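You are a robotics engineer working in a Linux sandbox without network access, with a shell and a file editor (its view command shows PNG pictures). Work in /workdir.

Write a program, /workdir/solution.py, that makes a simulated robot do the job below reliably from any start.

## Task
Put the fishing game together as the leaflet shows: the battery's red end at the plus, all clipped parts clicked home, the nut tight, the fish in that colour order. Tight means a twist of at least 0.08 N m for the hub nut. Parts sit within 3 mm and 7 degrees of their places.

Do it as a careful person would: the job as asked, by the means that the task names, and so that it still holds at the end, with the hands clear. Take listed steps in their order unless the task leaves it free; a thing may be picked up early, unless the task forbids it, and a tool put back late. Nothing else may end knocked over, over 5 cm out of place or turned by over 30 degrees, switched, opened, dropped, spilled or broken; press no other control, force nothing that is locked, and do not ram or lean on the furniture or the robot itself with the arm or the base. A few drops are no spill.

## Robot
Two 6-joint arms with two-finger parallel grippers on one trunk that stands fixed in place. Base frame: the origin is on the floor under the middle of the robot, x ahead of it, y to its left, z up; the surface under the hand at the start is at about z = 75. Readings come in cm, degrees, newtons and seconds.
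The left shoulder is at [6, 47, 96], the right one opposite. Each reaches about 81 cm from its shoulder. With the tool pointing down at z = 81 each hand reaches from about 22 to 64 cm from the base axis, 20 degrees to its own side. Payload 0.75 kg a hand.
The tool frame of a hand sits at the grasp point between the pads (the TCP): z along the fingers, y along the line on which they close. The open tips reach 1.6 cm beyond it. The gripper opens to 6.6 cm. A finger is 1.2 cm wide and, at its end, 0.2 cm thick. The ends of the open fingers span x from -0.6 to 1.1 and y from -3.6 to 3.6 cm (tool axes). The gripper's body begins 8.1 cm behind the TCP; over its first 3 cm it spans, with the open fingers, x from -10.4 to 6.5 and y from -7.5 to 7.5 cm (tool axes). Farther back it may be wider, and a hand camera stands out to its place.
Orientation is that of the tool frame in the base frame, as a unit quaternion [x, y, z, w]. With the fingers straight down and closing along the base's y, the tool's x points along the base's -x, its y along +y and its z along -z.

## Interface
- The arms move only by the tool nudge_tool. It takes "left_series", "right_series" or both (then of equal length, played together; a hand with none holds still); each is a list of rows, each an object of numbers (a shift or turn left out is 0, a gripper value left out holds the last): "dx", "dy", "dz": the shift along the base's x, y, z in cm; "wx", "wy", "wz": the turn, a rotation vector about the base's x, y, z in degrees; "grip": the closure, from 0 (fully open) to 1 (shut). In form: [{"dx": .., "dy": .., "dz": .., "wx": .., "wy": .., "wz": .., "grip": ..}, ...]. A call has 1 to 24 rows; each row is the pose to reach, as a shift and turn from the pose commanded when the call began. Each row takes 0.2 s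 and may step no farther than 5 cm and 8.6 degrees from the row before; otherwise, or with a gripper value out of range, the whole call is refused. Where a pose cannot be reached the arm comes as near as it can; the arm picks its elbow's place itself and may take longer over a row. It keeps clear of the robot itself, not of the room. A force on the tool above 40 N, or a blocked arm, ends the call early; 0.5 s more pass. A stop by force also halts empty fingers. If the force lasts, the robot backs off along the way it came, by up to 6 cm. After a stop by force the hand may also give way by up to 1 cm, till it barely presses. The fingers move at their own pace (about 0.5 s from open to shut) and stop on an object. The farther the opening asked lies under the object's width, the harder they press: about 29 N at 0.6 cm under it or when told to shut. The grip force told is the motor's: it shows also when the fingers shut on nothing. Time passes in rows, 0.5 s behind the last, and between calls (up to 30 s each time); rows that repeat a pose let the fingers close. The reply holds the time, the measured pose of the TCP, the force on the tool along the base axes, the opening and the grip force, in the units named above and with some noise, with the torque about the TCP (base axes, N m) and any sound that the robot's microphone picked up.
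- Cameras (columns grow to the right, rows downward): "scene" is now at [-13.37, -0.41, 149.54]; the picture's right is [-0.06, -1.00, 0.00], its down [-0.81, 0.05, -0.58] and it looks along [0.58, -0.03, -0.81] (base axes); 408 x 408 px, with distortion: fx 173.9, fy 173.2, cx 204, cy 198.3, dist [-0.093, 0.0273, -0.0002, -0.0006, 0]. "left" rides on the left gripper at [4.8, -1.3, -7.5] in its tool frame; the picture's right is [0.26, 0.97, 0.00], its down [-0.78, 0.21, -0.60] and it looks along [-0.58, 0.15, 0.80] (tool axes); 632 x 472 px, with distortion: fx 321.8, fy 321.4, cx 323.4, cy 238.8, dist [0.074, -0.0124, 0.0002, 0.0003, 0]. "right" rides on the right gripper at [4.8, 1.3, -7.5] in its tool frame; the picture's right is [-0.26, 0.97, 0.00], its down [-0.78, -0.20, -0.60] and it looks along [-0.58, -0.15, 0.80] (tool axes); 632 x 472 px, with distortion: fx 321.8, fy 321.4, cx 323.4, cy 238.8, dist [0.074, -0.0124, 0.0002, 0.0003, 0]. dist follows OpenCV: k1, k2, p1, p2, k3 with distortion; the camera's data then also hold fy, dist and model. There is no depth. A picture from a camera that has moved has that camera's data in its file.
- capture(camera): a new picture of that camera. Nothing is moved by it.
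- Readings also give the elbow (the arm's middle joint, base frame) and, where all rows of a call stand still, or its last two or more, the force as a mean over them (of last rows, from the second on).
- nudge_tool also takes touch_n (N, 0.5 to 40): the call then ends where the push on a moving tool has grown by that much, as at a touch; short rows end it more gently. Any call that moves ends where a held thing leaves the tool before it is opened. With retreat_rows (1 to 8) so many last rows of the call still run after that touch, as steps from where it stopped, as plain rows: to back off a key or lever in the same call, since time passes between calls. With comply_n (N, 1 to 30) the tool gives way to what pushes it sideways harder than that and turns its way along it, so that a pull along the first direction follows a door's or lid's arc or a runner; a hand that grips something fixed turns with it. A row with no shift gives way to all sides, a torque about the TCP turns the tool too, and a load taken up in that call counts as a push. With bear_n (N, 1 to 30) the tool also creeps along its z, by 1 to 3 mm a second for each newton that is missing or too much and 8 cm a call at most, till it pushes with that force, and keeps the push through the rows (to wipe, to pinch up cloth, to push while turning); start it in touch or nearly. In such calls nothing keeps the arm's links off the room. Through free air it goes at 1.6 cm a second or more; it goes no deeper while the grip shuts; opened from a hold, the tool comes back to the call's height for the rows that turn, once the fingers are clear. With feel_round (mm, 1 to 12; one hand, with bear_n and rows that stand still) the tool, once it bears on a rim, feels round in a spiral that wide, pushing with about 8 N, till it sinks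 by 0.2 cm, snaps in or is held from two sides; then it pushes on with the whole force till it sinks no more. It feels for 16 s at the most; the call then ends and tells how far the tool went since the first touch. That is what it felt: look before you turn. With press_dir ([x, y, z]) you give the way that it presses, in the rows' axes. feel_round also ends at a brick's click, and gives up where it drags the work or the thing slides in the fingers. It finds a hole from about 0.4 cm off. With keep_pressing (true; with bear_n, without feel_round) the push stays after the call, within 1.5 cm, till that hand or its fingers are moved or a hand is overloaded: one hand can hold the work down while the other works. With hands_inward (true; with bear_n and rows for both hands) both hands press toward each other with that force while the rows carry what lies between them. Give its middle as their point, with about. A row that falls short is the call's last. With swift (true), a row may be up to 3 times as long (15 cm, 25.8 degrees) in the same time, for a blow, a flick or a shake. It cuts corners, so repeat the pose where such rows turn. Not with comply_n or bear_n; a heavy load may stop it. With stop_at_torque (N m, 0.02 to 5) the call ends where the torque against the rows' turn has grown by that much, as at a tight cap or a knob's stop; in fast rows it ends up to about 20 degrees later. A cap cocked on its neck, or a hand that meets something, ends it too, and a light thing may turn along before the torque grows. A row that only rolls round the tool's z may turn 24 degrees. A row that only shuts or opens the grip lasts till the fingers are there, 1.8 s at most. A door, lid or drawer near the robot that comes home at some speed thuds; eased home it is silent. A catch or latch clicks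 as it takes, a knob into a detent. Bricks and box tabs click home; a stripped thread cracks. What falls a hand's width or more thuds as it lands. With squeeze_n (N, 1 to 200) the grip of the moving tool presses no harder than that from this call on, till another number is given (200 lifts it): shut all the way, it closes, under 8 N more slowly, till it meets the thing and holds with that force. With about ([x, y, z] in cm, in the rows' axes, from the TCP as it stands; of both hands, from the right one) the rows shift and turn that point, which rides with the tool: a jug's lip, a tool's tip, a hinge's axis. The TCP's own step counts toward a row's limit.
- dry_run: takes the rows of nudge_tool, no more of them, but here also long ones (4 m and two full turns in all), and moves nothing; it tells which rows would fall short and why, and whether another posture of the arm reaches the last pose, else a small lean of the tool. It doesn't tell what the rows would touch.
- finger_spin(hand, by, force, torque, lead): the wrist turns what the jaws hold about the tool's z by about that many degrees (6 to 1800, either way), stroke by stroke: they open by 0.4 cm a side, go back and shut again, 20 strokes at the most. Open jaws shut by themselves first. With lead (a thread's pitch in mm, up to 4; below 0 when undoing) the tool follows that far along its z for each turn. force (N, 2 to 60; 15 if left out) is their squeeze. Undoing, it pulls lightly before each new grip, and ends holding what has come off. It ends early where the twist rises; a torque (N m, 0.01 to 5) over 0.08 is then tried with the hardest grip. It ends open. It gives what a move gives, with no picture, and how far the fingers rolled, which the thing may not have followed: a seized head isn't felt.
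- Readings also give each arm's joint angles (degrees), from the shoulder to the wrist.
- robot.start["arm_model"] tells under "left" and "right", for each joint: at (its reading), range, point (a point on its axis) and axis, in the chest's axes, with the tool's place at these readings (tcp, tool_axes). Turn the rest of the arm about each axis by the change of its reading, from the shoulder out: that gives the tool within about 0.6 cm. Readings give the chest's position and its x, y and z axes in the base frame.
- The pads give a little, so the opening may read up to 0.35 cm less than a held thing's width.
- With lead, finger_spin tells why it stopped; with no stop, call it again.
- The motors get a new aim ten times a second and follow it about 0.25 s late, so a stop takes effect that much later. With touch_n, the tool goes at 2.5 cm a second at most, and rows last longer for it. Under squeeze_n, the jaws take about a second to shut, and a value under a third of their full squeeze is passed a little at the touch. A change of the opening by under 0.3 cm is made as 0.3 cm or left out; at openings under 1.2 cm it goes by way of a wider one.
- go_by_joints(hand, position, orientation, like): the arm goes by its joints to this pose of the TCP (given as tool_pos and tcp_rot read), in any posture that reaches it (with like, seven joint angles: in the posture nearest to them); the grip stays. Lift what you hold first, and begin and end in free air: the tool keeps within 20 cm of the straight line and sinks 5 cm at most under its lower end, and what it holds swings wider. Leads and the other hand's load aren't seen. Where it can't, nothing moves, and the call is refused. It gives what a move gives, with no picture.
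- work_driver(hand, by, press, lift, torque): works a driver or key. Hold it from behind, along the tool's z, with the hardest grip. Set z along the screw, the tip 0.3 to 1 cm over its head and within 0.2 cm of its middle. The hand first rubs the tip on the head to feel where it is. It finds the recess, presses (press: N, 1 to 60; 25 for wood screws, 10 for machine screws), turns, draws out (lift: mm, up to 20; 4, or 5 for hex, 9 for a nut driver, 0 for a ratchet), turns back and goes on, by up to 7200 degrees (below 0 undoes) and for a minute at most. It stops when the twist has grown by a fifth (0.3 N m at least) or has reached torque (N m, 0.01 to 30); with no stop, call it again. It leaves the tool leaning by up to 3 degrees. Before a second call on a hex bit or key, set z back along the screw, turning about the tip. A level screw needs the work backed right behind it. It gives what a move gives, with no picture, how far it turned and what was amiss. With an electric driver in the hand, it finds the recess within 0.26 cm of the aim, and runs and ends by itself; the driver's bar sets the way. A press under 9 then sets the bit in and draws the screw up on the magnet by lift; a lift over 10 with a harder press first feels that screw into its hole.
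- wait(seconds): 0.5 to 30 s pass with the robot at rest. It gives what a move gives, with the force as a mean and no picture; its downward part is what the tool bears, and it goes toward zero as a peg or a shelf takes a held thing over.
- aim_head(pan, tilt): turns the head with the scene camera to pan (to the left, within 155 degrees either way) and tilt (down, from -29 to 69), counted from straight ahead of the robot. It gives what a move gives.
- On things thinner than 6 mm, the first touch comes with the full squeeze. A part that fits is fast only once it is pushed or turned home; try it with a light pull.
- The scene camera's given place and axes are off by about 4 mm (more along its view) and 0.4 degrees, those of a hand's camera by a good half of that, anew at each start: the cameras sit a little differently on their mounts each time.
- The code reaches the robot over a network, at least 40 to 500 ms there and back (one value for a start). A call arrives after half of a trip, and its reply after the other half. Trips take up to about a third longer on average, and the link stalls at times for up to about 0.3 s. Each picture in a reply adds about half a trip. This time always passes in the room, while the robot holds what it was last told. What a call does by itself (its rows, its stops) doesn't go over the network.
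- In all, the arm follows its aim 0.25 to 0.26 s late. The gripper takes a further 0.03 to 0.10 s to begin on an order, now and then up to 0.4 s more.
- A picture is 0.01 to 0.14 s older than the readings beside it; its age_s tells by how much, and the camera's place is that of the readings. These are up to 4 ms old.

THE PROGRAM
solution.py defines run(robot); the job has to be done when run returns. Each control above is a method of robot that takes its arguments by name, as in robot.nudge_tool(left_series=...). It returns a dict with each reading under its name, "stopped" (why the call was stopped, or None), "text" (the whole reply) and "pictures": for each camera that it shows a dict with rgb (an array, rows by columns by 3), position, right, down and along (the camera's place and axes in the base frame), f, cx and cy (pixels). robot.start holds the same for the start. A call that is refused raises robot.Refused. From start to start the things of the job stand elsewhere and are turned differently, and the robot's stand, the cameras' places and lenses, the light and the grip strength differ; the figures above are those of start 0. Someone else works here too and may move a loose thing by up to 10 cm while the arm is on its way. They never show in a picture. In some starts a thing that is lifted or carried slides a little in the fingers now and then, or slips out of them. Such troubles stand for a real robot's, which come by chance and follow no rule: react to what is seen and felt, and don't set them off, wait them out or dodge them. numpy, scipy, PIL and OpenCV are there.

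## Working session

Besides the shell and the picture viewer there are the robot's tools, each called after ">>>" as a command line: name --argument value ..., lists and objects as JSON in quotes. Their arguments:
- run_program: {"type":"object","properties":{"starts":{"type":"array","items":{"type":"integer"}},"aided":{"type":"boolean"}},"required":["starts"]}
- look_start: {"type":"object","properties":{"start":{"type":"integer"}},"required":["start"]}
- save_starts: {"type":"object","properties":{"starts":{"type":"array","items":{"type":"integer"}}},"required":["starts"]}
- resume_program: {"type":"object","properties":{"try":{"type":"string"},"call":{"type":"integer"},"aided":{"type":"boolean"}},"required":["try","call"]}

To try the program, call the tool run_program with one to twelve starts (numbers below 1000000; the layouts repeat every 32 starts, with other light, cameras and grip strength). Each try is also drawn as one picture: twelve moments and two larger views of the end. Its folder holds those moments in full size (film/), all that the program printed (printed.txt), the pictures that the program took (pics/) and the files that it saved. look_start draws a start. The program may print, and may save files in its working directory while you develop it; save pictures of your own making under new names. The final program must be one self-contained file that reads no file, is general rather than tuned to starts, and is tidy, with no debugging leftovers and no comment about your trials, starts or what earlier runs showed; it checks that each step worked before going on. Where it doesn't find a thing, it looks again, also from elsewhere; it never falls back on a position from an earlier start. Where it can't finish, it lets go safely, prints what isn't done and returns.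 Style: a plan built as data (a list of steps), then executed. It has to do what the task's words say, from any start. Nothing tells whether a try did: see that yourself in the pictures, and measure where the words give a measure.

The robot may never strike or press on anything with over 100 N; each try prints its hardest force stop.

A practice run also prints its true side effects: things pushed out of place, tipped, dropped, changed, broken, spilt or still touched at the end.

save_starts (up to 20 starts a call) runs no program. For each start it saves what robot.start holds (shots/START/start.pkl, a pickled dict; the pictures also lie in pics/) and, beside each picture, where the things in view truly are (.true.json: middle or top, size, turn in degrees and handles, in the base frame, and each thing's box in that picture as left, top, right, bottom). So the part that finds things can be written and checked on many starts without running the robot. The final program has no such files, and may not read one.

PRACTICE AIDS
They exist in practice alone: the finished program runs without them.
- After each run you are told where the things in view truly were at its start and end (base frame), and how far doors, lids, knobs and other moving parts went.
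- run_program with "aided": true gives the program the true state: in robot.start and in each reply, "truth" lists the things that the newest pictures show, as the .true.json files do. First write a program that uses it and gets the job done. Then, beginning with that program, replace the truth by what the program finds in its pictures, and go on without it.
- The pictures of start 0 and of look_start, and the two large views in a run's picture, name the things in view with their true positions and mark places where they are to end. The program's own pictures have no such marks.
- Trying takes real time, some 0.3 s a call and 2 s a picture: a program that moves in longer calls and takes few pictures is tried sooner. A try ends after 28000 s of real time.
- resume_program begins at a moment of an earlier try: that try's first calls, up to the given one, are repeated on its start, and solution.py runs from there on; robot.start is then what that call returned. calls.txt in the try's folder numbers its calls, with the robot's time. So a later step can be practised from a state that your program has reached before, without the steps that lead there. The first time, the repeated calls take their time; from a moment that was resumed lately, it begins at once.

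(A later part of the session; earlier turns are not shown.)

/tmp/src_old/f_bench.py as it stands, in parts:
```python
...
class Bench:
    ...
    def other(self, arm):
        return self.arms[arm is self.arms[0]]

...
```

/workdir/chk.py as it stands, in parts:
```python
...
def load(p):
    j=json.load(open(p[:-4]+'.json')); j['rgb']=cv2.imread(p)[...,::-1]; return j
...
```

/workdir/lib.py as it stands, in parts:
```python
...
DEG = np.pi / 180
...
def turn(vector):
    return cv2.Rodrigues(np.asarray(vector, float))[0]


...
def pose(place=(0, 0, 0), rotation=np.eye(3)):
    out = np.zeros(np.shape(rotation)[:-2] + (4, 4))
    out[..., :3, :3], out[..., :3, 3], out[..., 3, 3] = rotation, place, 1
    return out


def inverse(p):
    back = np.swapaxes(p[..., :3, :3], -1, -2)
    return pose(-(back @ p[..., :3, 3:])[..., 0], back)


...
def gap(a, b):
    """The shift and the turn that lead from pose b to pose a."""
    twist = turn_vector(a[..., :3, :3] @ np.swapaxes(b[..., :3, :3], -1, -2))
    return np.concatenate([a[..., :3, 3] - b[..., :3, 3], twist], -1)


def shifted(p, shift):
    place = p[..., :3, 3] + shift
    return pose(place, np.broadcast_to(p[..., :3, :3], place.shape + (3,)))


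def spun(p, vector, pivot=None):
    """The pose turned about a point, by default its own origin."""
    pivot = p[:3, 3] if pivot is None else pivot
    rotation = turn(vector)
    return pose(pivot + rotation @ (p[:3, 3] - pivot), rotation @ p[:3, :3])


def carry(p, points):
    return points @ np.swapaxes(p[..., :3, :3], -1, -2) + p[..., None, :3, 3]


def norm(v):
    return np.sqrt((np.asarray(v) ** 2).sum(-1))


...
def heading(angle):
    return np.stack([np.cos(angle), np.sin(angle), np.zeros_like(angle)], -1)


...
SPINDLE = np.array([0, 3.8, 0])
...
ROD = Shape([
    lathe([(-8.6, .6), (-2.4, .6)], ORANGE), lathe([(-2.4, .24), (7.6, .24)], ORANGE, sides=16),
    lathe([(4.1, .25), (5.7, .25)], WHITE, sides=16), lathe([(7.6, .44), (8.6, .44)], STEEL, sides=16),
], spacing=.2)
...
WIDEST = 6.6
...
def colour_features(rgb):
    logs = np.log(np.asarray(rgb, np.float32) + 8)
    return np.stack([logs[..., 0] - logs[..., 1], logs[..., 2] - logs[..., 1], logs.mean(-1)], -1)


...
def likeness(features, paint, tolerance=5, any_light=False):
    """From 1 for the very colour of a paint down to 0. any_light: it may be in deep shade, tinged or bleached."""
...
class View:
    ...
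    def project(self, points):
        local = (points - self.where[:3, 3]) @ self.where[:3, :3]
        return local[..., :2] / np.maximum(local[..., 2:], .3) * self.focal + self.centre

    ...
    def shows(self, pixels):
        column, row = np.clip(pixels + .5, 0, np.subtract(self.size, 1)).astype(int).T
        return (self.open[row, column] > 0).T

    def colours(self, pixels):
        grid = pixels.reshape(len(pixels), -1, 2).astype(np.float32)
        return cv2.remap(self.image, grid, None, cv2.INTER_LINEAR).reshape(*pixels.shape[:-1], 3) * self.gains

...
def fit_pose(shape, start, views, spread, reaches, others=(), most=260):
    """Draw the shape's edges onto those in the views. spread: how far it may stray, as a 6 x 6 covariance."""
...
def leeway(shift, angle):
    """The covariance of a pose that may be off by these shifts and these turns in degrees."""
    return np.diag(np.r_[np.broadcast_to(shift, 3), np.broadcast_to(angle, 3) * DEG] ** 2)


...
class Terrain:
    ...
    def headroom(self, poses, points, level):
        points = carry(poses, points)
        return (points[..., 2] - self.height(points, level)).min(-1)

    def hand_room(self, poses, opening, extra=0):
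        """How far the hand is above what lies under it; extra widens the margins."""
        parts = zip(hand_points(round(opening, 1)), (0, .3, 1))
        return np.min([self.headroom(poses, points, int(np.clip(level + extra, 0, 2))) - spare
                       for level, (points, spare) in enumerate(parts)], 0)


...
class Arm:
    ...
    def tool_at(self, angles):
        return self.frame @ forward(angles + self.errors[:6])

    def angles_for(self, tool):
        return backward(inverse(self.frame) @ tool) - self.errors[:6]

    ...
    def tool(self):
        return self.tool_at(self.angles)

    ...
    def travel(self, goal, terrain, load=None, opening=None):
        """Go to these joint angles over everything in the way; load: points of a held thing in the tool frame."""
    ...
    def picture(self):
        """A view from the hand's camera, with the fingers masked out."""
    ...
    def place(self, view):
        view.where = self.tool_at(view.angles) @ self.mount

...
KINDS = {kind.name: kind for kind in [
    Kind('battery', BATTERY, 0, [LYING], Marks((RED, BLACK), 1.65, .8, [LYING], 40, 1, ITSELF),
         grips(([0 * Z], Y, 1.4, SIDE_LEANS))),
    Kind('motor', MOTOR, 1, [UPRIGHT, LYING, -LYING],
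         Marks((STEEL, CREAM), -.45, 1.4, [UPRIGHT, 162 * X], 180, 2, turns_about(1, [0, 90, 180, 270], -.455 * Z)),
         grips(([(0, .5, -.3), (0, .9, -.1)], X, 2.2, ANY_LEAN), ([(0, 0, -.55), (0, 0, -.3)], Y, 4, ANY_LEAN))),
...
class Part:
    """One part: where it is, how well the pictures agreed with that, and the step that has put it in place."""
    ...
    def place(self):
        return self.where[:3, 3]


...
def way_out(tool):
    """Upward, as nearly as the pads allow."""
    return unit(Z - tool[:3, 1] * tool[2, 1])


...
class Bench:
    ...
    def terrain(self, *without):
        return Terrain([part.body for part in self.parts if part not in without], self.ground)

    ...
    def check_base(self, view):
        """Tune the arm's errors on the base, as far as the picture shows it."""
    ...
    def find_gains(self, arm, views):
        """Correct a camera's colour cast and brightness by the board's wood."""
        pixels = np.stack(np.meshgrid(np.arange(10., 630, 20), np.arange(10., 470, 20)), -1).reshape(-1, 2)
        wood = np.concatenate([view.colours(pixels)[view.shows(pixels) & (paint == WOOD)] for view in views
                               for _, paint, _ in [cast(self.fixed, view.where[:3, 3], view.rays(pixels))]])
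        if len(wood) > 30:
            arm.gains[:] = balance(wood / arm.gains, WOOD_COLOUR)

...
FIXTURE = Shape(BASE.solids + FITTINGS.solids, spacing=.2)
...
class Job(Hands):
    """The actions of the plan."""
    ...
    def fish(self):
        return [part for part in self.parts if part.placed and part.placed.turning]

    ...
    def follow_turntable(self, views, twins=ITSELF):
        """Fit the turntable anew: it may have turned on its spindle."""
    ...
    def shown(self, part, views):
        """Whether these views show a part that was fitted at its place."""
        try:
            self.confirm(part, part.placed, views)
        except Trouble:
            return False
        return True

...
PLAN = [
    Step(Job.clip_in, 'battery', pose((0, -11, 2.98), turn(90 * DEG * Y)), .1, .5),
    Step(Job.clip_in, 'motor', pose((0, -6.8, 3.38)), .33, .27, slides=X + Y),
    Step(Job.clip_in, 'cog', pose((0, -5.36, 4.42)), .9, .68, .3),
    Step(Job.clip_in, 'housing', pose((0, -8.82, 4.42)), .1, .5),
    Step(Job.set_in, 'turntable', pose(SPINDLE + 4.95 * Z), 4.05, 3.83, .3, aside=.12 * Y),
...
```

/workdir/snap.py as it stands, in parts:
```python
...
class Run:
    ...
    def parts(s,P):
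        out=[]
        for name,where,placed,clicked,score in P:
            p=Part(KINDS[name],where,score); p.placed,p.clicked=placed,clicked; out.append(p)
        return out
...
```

View /workdir/v/a.png

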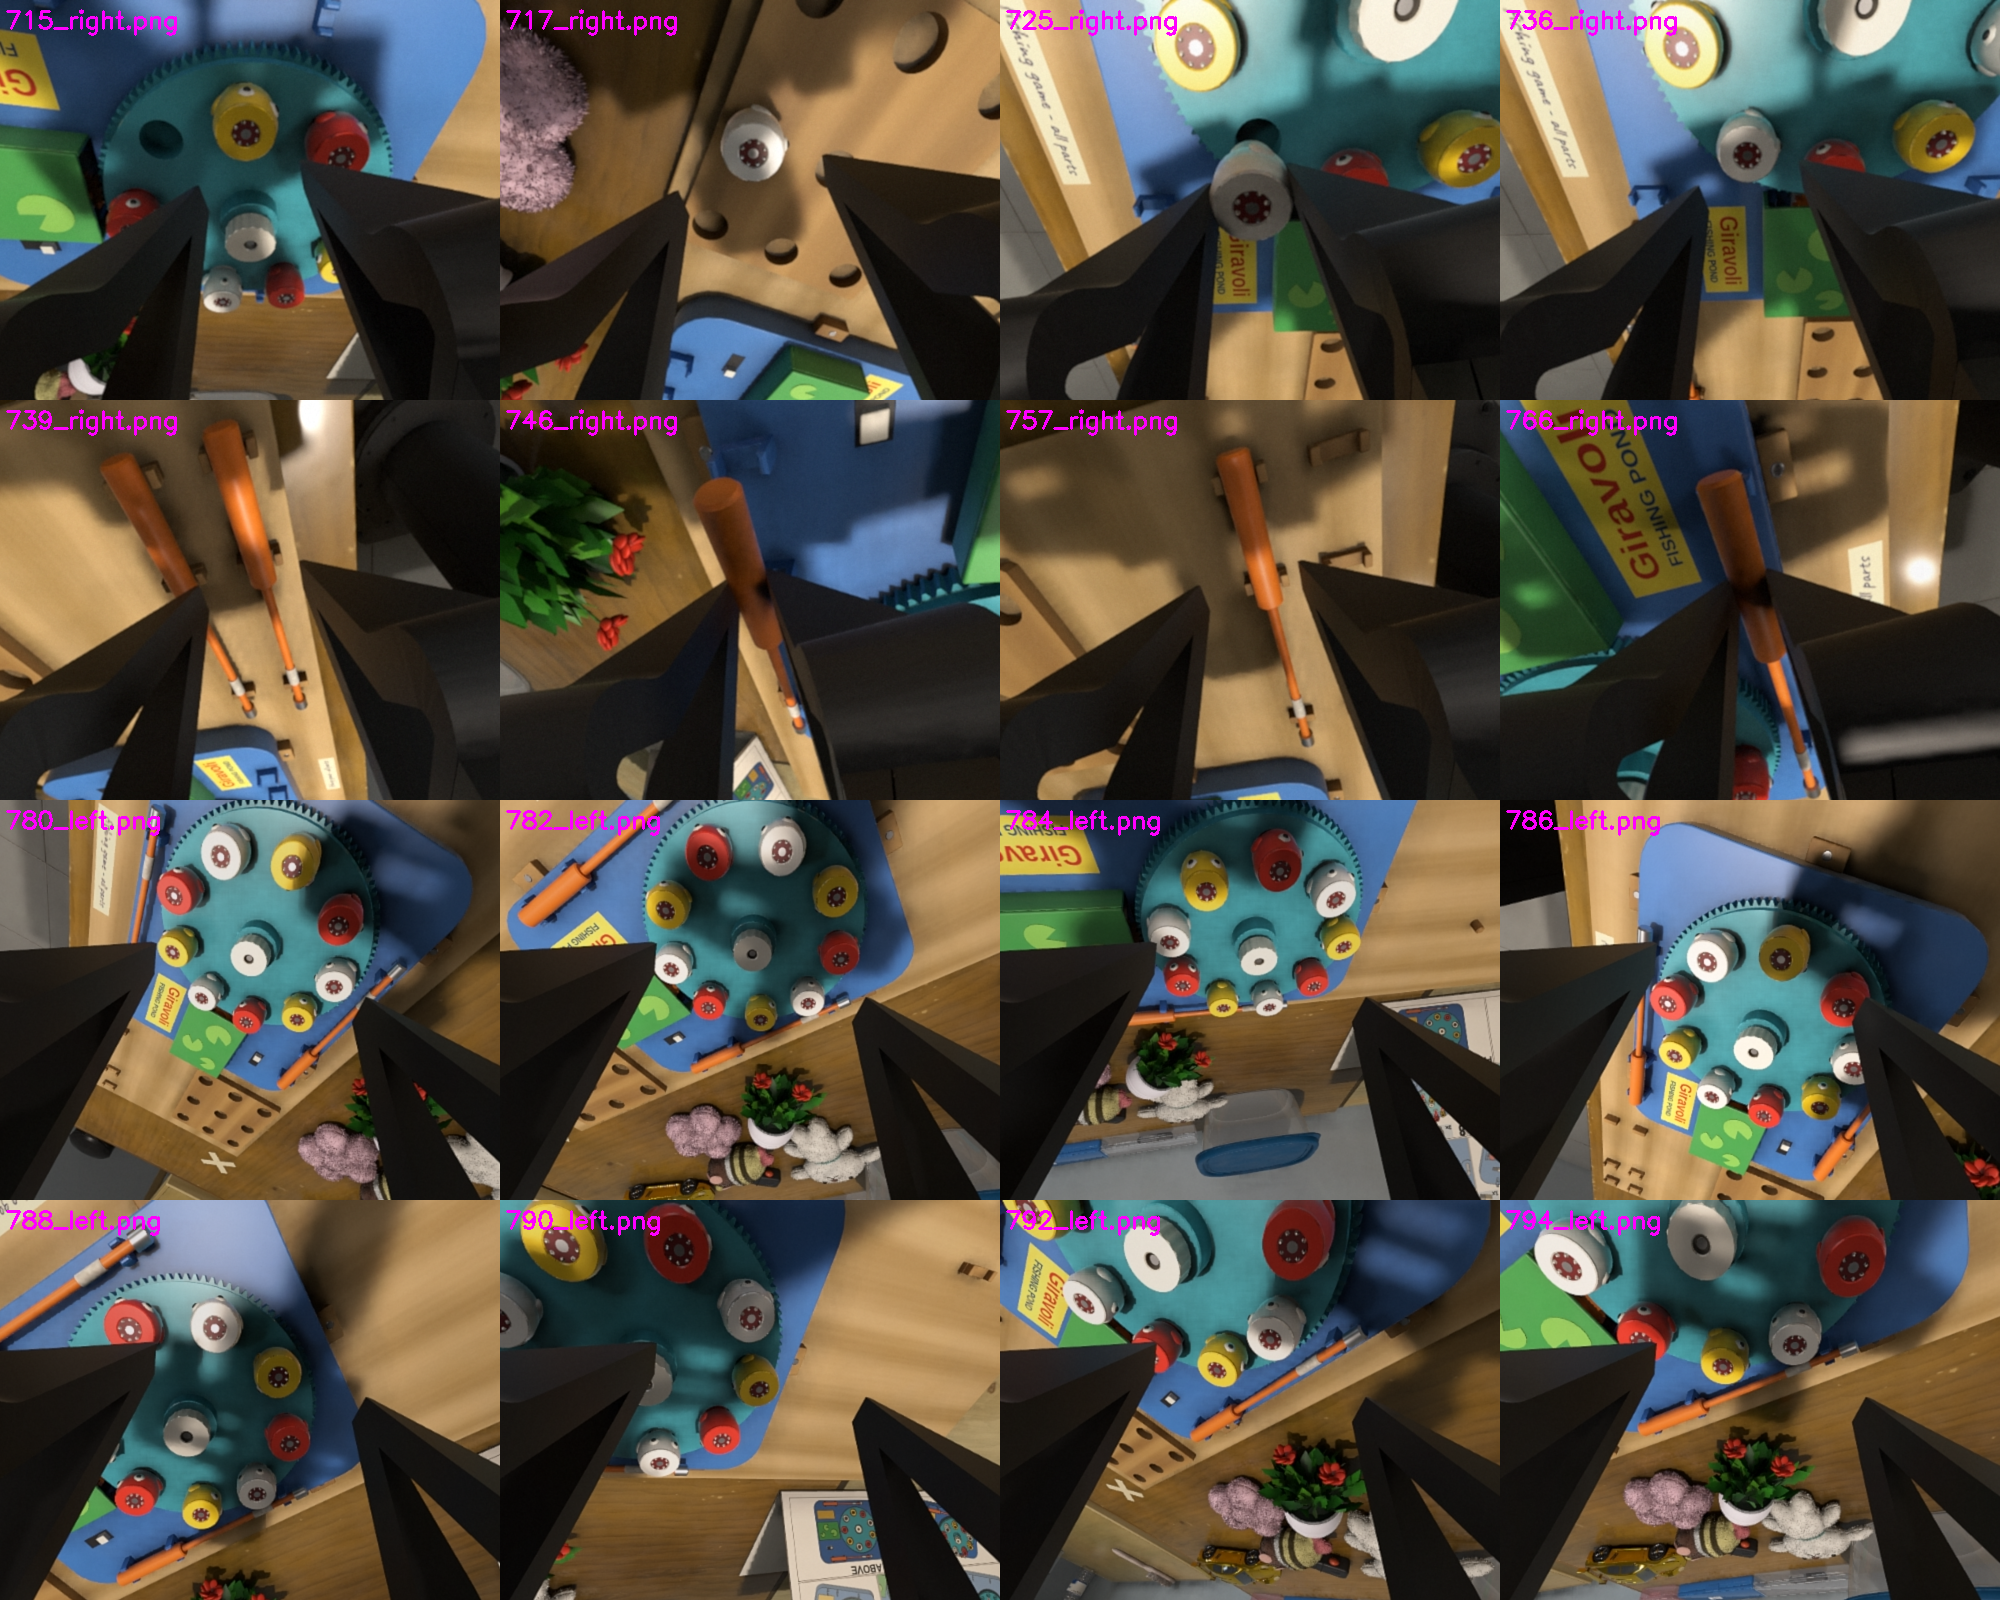

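```bash
cd /workdir; cat chk.py | head -20; cat > pr.py <<'E'
"""rebuild the arms' tuning from the saved pictures of an unlogged try"""
from tools import *
import glob,os,io
from chk import load
lib.LOG=sys.stdout; lib.DEBUG=lambda *a:''
def pics(run):
    P=sorted(glob.glob(f'/workdir/runs/{run}/pics/*.png'),key=lambda p:int(os.path.basename(p).split('_')[0]))
    return [(int(os.path.basename(p).split('_')[0]),os.path.basename(p).split('_')[1][:-4],p) for p in P]
class Fake:
    Refused=Trouble
    def __init__(s,run):
        s.start=pickle.load(open('/workdir/shots/0/start.pkl','rb')); s.start['pictures']['scene']=load(f'/workdir/runs/{run}/pics/000_scene.png')
    def go_by_joints(s,**k): return s.start
    def capture(s,camera): return {'pictures':{camera:load(s.next)}}
def rebuild(run):
    R=Fake(run); j=Job(R,[]); A={a.name:a for a in j.arms}; P=[p for p in pics(run) if p[0]]
    def view(n,opening=WIDEST):
        _,name,R.next=[p for p in P if p[0]==n][0]; A[name].opening=opening; return A[name].picture()
    k=0
    for name in ('right','left'):
        own=[]
        while P[k][1]==name and len(own)<15:
            own.append(view(P[k][0])); j.find_gains(A[name],own); j.check_base(own[-1]); k+=1
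    print()
    return j,view,P
E
cat > t71.py <<'E'
from pr import *
j,view,P=rebuild('049_start174')
for step in PLAN[2:]:
    if step.action is Job.tighten or step.part=='rod': continue
    p=Part(KINDS[step.part],step.goal if step.part!='nut' else PLAN[6].goal,1); p.placed=step; j.parts.append(p)
for n,o in ((705,2.6),(725,2.6),(746,1.2),(766,1.2),(780,6.6),(782,6.6),(784,6.6),(799,6.6),(801,6.6)):
    v=view(n,o)
    base = fit_pose(FIXTURE, np.eye(4), [v], leeway([.15, .15, .01], [.02, .02, .3]), (12, 6, 3),[other.body for other in j.parts if norm(other.place[:2]) < 16], 500)
    print(n,v.arm.name,round(base.score,2),(gap(base.where,np.eye(4))/[1,1,1,DEG,DEG,DEG]).round(2))
V=[view(n) for n in (780,782,784)]
j.follow_turntable(V)
for f in j.fish(): print(j.shown(f,V))
E
OPENBLAS_NUM_THREADS=1 python3 t71.py
```

```text
"""chk.py RUNPREFIX.. : crops of the leaflet and of the empty bay for each try"""
import sys,glob,json,os,cv2,numpy as np
import final_v1 as S
def load(p):
    j=json.load(open(p[:-4]+'.json')); j['rgb']=cv2.imread(p)[...,::-1]; return j
def crop(d,point,half,first=None,steep=0):
    stand=S.find_base(load(d+'/pics/000_scene.png'))
    P=sorted(glob.glob(d+'/pics/*.png'),key=lambda p:int(os.path.basename(p).split('_')[0]))
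    P=[p for p in P if 'scene' not in p][2:first]
    best=(0,None)
    for p in P:
        j=json.load(open(p[:-4]+'.json'))
        w=stand@S.camera_pose(j); loc=(np.array(point)-w[:3,3])@w[:3,:3]
        if loc[2]<5: continue
        px=loc[:2]/loc[2]*j['f']+[j['cx'],j['cy']]
        if not(60<px[0]<572 and 50<px[1]<330): continue
        m=1/np.linalg.norm(loc)*((w[2,3]-point[2])/np.linalg.norm(loc))**steep
        if m>best[0]: best=(m,p,px,loc[2],j['f'])
    if best[1] is None: return np.zeros((380,380,3),np.uint8)
    _,p,px,z,f=best; im=cv2.imread(p); r=half/z*f; s=190/r
r 0.76; r 0.76; r 0.73; r 0.83; r 0.7; r 0.78; r 0.82; r 0.79; r 0.76; r 0.6; r 0.0; r 0.51; r 0.0; r 0.0; r 0.67; l 0.8; l 0.84; l 0.85; l 0.87; l 0.81; l 0.84; l 0.72; l 0.79; l 0.85; l 0.83; l 0.65; l 0.76; l 0.0; l 0.0; l 0.64; 
705 right 0.59 [-0.05  0.09  0.   -0.   -0.    0.02]
725 right 0.54 [-0.04  0.08  0.   -0.    0.    0.08]
746 right 0.25 [-0.04  0.08  0.   -0.   -0.    0.14]
766 right 0.6 [-0.08  0.02  0.   -0.    0.   -0.01]
780 left 0.51 [-0.04  0.02  0.    0.    0.   -0.18]
782 left 0.48 [-0.03  0.03 -0.    0.   -0.   -0.07]
784 left 0.56 [-0.   -0.03 -0.   -0.   -0.   -0.05]
799 right 0.41 [-0.04  0.   -0.    0.   -0.   -0.07]
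801 right 0.48 [-0.05 -0.   -0.    0.   -0.    0.  ]
  turntable 0.24 [-0.01  3.82  4.94] -1.5
  refit red fish 0.12 0.13 0.15 [-0.16  0.1  -0.05] [-0.32 -2.1   5.55] 4 
False
  refit yellow fish 0.0 0.02 0.03 [-0.02  0.22 -0.02] [ 3.71 -0.68  5.58] 1 
False
  refit white fish 0.06 0.07 0.14 [ 0.12  0.19 -0.03] [6.   2.79 5.57] 1 
False
  refit red fish 0.06 0.49 0.2 [ 0.57 -1.54 -0.  ] [5.85 5.11 5.6 ] 1 
False
  refit yellow fish 0.02 0.03 0.25 [-0.67  0.34 -0.04] [1.53 9.72 5.56] 2 
False
  refit white fish 0.03 0.08 0.15 [-0.19 -0.1  -0.01] [-2.09  9.39  5.59] 1 
False
  refit red fish 0.06 0.1 0.14 [ 0.02  0.15 -0.02] [-5.09  7.09  5.58] 0 
False
  refit yellow fish 0.01 0.01 0.04 [ 0.08 -0.12  0.  ] [-5.85  2.8   5.6 ] 0 
False
  refit white fish 0.05 0.2 0.46 [ 1.28 -1.1   0.04] [-2.7  -1.79  5.64] 4 
False
```

```bash
cd /workdir; cat > t72.py <<'E'
from pr import *
run=sys.argv[1]; j,view,P=rebuild(run); lo,hi=int(sys.argv[2]),int(sys.argv[3])
steps=[s for s in PLAN if s.turning]
for n,name,_ in P:
    if not lo<=n<=hi: continue
    v=view(n,3); S=[]
    yaws=np.arange(-40,41,1.)
    for y in yaws:
        tot=0
        for s in steps:
            c=spun(s.goal,Z*y*DEG,SPINDLE)[:3,3]+1.78*Z; px=v.project(c+.9*heading(np.arange(12)*30*DEG)); px=px[v.shows(px)]
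            if len(px): f=colour_features(v.colours(px)); tot+=likeness(f,KINDS[s.part].marks.paints[0]).sum()/12
            px=v.project(c+.45*heading(np.arange(12)*30*DEG)); px=px[v.shows(px)]
            if len(px): f=colour_features(v.colours(px)); tot+=((f[:,0]>.35)&(f[:,2]<4.6)).sum()/12
        S.append(tot)
    if max(S)>1: print(n,name,yaws[np.argmax(S)],round(max(S),1),end=' | ')
E
OPENBLAS_NUM_THREADS=1 python3 t72.py 049_start174 520 1118
```

```text
r 0.76; r 0.76; r 0.73; r 0.83; r 0.7; r 0.78; r 0.82; r 0.79; r 0.76; r 0.6; r 0.0; r 0.51; r 0.0; r 0.0; r 0.67; l 0.8; l 0.84; l 0.85; l 0.87; l 0.81; l 0.84; l 0.72; l 0.79; l 0.85; l 0.83; l 0.65; l 0.76; l 0.0; l 0.0; l 0.64; 
523 right 0.0 1.9 | 536 right 7.0 2.4 | 546 right 1.0 2.9 | 549 right -2.0 2.4 | 558 right 1.0 1.7 | 568 right 1.0 1.9 | 595 left 2.0 2.9 | 605 left 3.0 3.2 | 626 left -13.0 1.0 | 633 left 4.0 1.4 | 643 left 3.0 3.2 | 654 right 1.0 2.5 | 664 right -1.0 4.9 | 666 right -2.0 4.7 | 673 right -14.0 3.8 | 683 right -1.0 6.1 | 697 right -1.0 3.7 | 705 right 2.0 3.8 | 715 right -1.0 5.8 | 725 right 1.0 2.1 | 736 right 2.0 3.9 | 739 right 0.0 3.0 | 766 right 23.0 2.4 | 780 left 23.0 9.0 | 782 left 21.0 10.6 | 784 left 24.0 10.1 | 786 left 23.0 4.8 | 788 left 23.0 7.8 | 790 left 22.0 9.3 | 792 left 21.0 6.6 | 794 left 24.0 6.8 | 796 left 21.0 7.7 | 799 right 20.0 7.1 | 801 right 20.0 4.8 | 803 right 24.0 5.8 | 806 left 21.0 9.3 | 808 left 21.0 6.2 | 811 left 20.0 7.7 | 813 left 23.0 8.6 | 815 left 21.0 6.6 | 817 left 24.0 6.4 | 819 left 23.0 9.7 | 821 left 23.0 10.7 | 823 left 24.0 5.8 | 826 right 21.0 8.1 | 828 right 20.0 7.5 | 830 right 20.0 6.2 | 833 left 23.0 7.9 | 835 left 21.0 8.9 | 837 left 24.0 4.0 | 840 right 22.0 5.5 | 842 right 20.0 8.1 | 844 right 21.0 8.5 | 848 left 22.0 7.5 | 850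 left 22.0 10.9 | 852 left 21.0 8.5 | 854 left 23.0 5.7 | 861 left -6.0 1.7 | 873 left -2.0 1.0 | 884 left 10.0 1.7 | 894 left 11.0 1.7 | 908 left 10.0 1.8 | 916 left 10.0 1.8 | 929 left 11.0 2.0 | 939 left 10.0 1.9 | 956 left 10.0 3.7 | 962 left 10.0 5.8 | 966 left 10.0 4.4 | 973 left 10.0 5.1 | 983 left 12.0 3.4 | 992 left 10.0 3.7 | 1001 left 11.0 3.6 | 1012 left 11.0 3.5 | 1022 left 7.0 3.3 | 1034 right 8.0 8.3 | 1042 right 4.0 8.2 | 1052 right -1.0 9.9 | 1055 left 1.0 5.7 | 1058 left 0.0 8.7 | 1060 left 1.0 10.0 | 1062 left 1.0 6.2 | 1064 left 2.0 5.4 | 1067 left 2.0 6.1 | 1069 left 1.0 8.0 | 1071 left -1.0 10.7 | 1073 left 0.0 9.7 | 1076 left 0.0 9.3 | 1078 left 0.0 10.9 | 1080 left 1.0 8.2 | 1084 right 2.0 5.8 | 1087 right 1.0 8.1 | 1089 right 0.0 6.1 | 1091 right 0.0 5.1 | 1094 left 1.0 3.6 | 1097 left 3.0 5.6 | 1099 left 1.0 8.5 | 1101 left 0.0 8.7 | 1104 right 1.0 4.0 | 1108 left 0.0 7.7 | 1110 left 1.0 9.8 | 1112 left 1.0 11.6 | 1114 left 1.0 8.9 | 1116 left 1.0 10.9 | 1118 left 1.0 10.6 | 
```

```bash
cd /workdir; cat > t73.py <<'E'
from pr import *
j,view,P=rebuild('049_start174')
for step in PLAN[2:]:
    if step.action is Job.tighten or step.part=='rod': continue
    p=Part(KINDS[step.part],step.goal if step.part!='nut' else PLAN[6].goal,1); p.placed=step; j.parts.append(p)
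v=view(739,3.2); arm=v.arm; a0=v.angles.copy(); print('pre-grip tool',arm.tool[:3,3].round(2),arm.tool[:3,:3].T.round(2).tolist())
fits=[fit_pose(ROD,pose((x,-25,2.5),turn(-90*DEG*X)),[v],leeway([.4,.6,.1],[1,1,3]),(16,8,4,3),j.fixed) for x in (-10,-13.6)]
for f in fits: print(f.score,f.where[:3,3].round(2))
t0=arm.tool
w=view(746,1.0); a1=w.angles.copy(); t1=arm.tool; print('above goal tool',t1[:3,3].round(2),t1[:3,:3].T.round(2).tolist())
f=fit_pose(ROD,shifted(PLAN[-2].goal,1.9*Z),[w],leeway([.4,.6,.5],[10,4,4]),(30,16,8,4,3),j.fixed); print('rod',f.score,f.where[:3,3].round(2),f.where[:3,2].round(3))
held=inverse(t1)@f.where
rod=min(fits,key=lambda f:abs(f.where[0,3]-t0[0,3])); 
grip=shifted(t0,-4*way_out(t0)); held0=inverse(grip)@rod.where; print('held planned',held0[:3,3].round(2),held0[:3,2].round(3),'seen',held[:3,3].round(2),held[:3,2].round(3))
arm.angles=arm.angles_for(shifted(t0,-1.5*way_out(t0))); arm.opening=1.0
paths=[]; arm.follow=lambda path,*a,**k:paths.append(path) or True
T=j.terrain(); arm.travel(a1,T,carry(held0,KINDS['rod'].points))
path=paths[0]; fine=np.concatenate([np.linspace(a,b,5)[:-1] for a,b in zip(path,path[1:])])
tools=arm.tool_at(path)
for t in tools: print(t[:3,3].round(1),'tip',carry(t@held,np.array([[0,0,8.6]]))[0].round(1),'room rod',[round(float(T.headroom(t@held,KINDS['rod'].points,l)),1) for l in (0,1,2)],'hand',[round(float(T.hand_room(t,1.0,e)),1) for e in (-1,0,2)])
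g=shifted(t1,-1.9*Z); print('at goal hand',[round(float(T.hand_room(g,o,e)),2) for o in (1,1.8) for e in (-2,-1,0,1,2)])
cv2.imwrite('v/a.png',np.hstack([cv2.imread(f'runs/049_start174/pics/{n}_right.png') for n in (746,766)]))
E
OPENBLAS_NUM_THREADS=1 python3 t73.py
```

```text
r 0.76; r 0.76; r 0.73; r 0.83; r 0.7; r 0.78; r 0.82; r 0.79; r 0.76; r 0.6; r 0.0; r 0.51; r 0.0; r 0.0; r 0.67; l 0.8; l 0.84; l 0.85; l 0.87; l 0.81; l 0.84; l 0.72; l 0.79; l 0.85; l 0.83; l 0.65; l 0.76; l 0.0; l 0.0; l 0.64; 
pre-grip tool [-13.45 -29.97   7.8 ] [[-0.0, -0.98, -0.17], [-1.0, 0.0, -0.0], [0.0, 0.17, -0.98]]
0.5885094608698777 [ -9.94 -24.98   2.47]
0.5912579931850577 [-13.56 -24.98   2.46]
above goal tool [ 8.69 -5.69  8.18] [[0.05, -0.98, -0.17], [-0.96, -0.01, -0.26], [0.26, 0.18, -0.95]]
rod 0.3877988526201546 [ 8.96 -1.22  6.68] [-0.     0.998 -0.056]
held planned [-4.68  0.13  2.19] [-0.986  0.007  0.168] seen [-4.13  0.11  2.29] [-0.973  0.008  0.232]
[-13.4 -29.9   8.5] tip [-13.6 -16.9   6.5] room rod [3.8, 3.6, 3.6] hand [5.4, 5.4, 4.5]
[-11.4 -28.4   9.7] tip [-11.6 -15.4   7.6] room rod [5.7, 5.6, 5.0] hand [5.6, 5.6, 5.4]
[ -8.8 -26.5  10.1] tip [ -9.1 -13.4   8.1] room rod [5.7, 5.1, 4.3] hand [7.0, 7.0, 5.9]
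[ -6.3 -24.4  10.5] tip [ -6.6 -11.3   8.5] room rod [4.6, 4.6, 4.6] hand [7.4, 7.4, 7.4]
[ -3.8 -22.2  10.8] tip [-4.2 -9.1  8.8] room rod [4.9, 4.9, 3.0] hand [7.7, 7.7, 7.7]
[ -1.4 -19.9  11.1] tip [-1.8 -6.9  9.1] room rod [3.2, 3.2, 3.1] hand [7.9, 7.9, 7.3]
[  0.9 -17.5  11.3] tip [ 0.5 -4.5  9.2] room rod [3.4, 3.4, 2.2] hand [7.3, 7.3, 7.3]
[  3.  -15.   11.5] tip [ 2.7 -2.   9.4] room rod [3.8, 2.4, 1.6] hand [8.3, 8.3, 5.6]
[  5.  -12.3  11.5] tip [4.8 0.7 9.4] room rod [1.9, 1.6, 1.6] hand [6.3, 6.3, 5.1]
[ 6.8 -9.6 11.4] tip [6.7 3.5 9.4] room rod [1.6, 1.6, 1.6] hand [5.6, 5.6, 5.0]
[ 8.3 -6.6 11.3] tip [8.4 6.5 9.3] room rod [4.0, 4.0, 1.9] hand [6.0, 6.0, 4.5]
[ 8.7 -5.7  9.5] tip [9.  7.4 7.5] room rod [2.6, 2.5, 2.2] hand [4.3, 4.3, 2.8]
[ 8.7 -5.7  8.2] tip [9.  7.4 6.2] room rod [1.2, 1.0, 0.9] hand [2.9, 2.9, 1.5]
at goal hand [1.04, 1.04, 1.04, 1.04, -0.4, 0.94, 0.94, 0.94, 0.94, -0.51]
```

View /workdir/v/a.png

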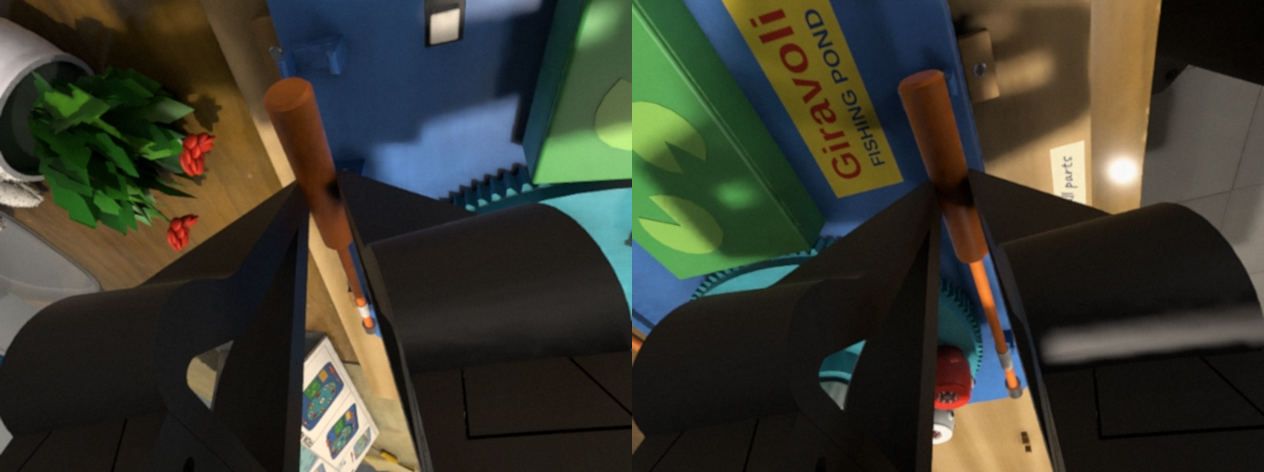

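```bash
cd /workdir; cat > t74.py <<'E'
from pr import *
j,view,P=rebuild('049_start174')
steps=[s for s in PLAN if s.turning]; ims=[]
for n in (746,757):
  w=view(n,1.0)
  for y in (0,22):
    im=w.image.copy()
    for s in steps:
        px=w.project(carry(spun(s.goal,Z*y*DEG,SPINDLE),KINDS[s.part].shape.points))
        for p in px[(abs(px)<2000).all(1)].astype(int): cv2.circle(im,tuple(map(int,p)),0,{'r':(255,0,0),'y':(255,255,0),'w':(255,255,255)}[s.part[0]],-1)
    ims.append(im[:,:,::-1])
cv2.imwrite('v/a.png',np.vstack([np.hstack(ims[:2]),np.hstack(ims[2:])]))
E
OPENBLAS_NUM_THREADS=1 python3 t74.py >/dev/null
```

```text
(no output)
```

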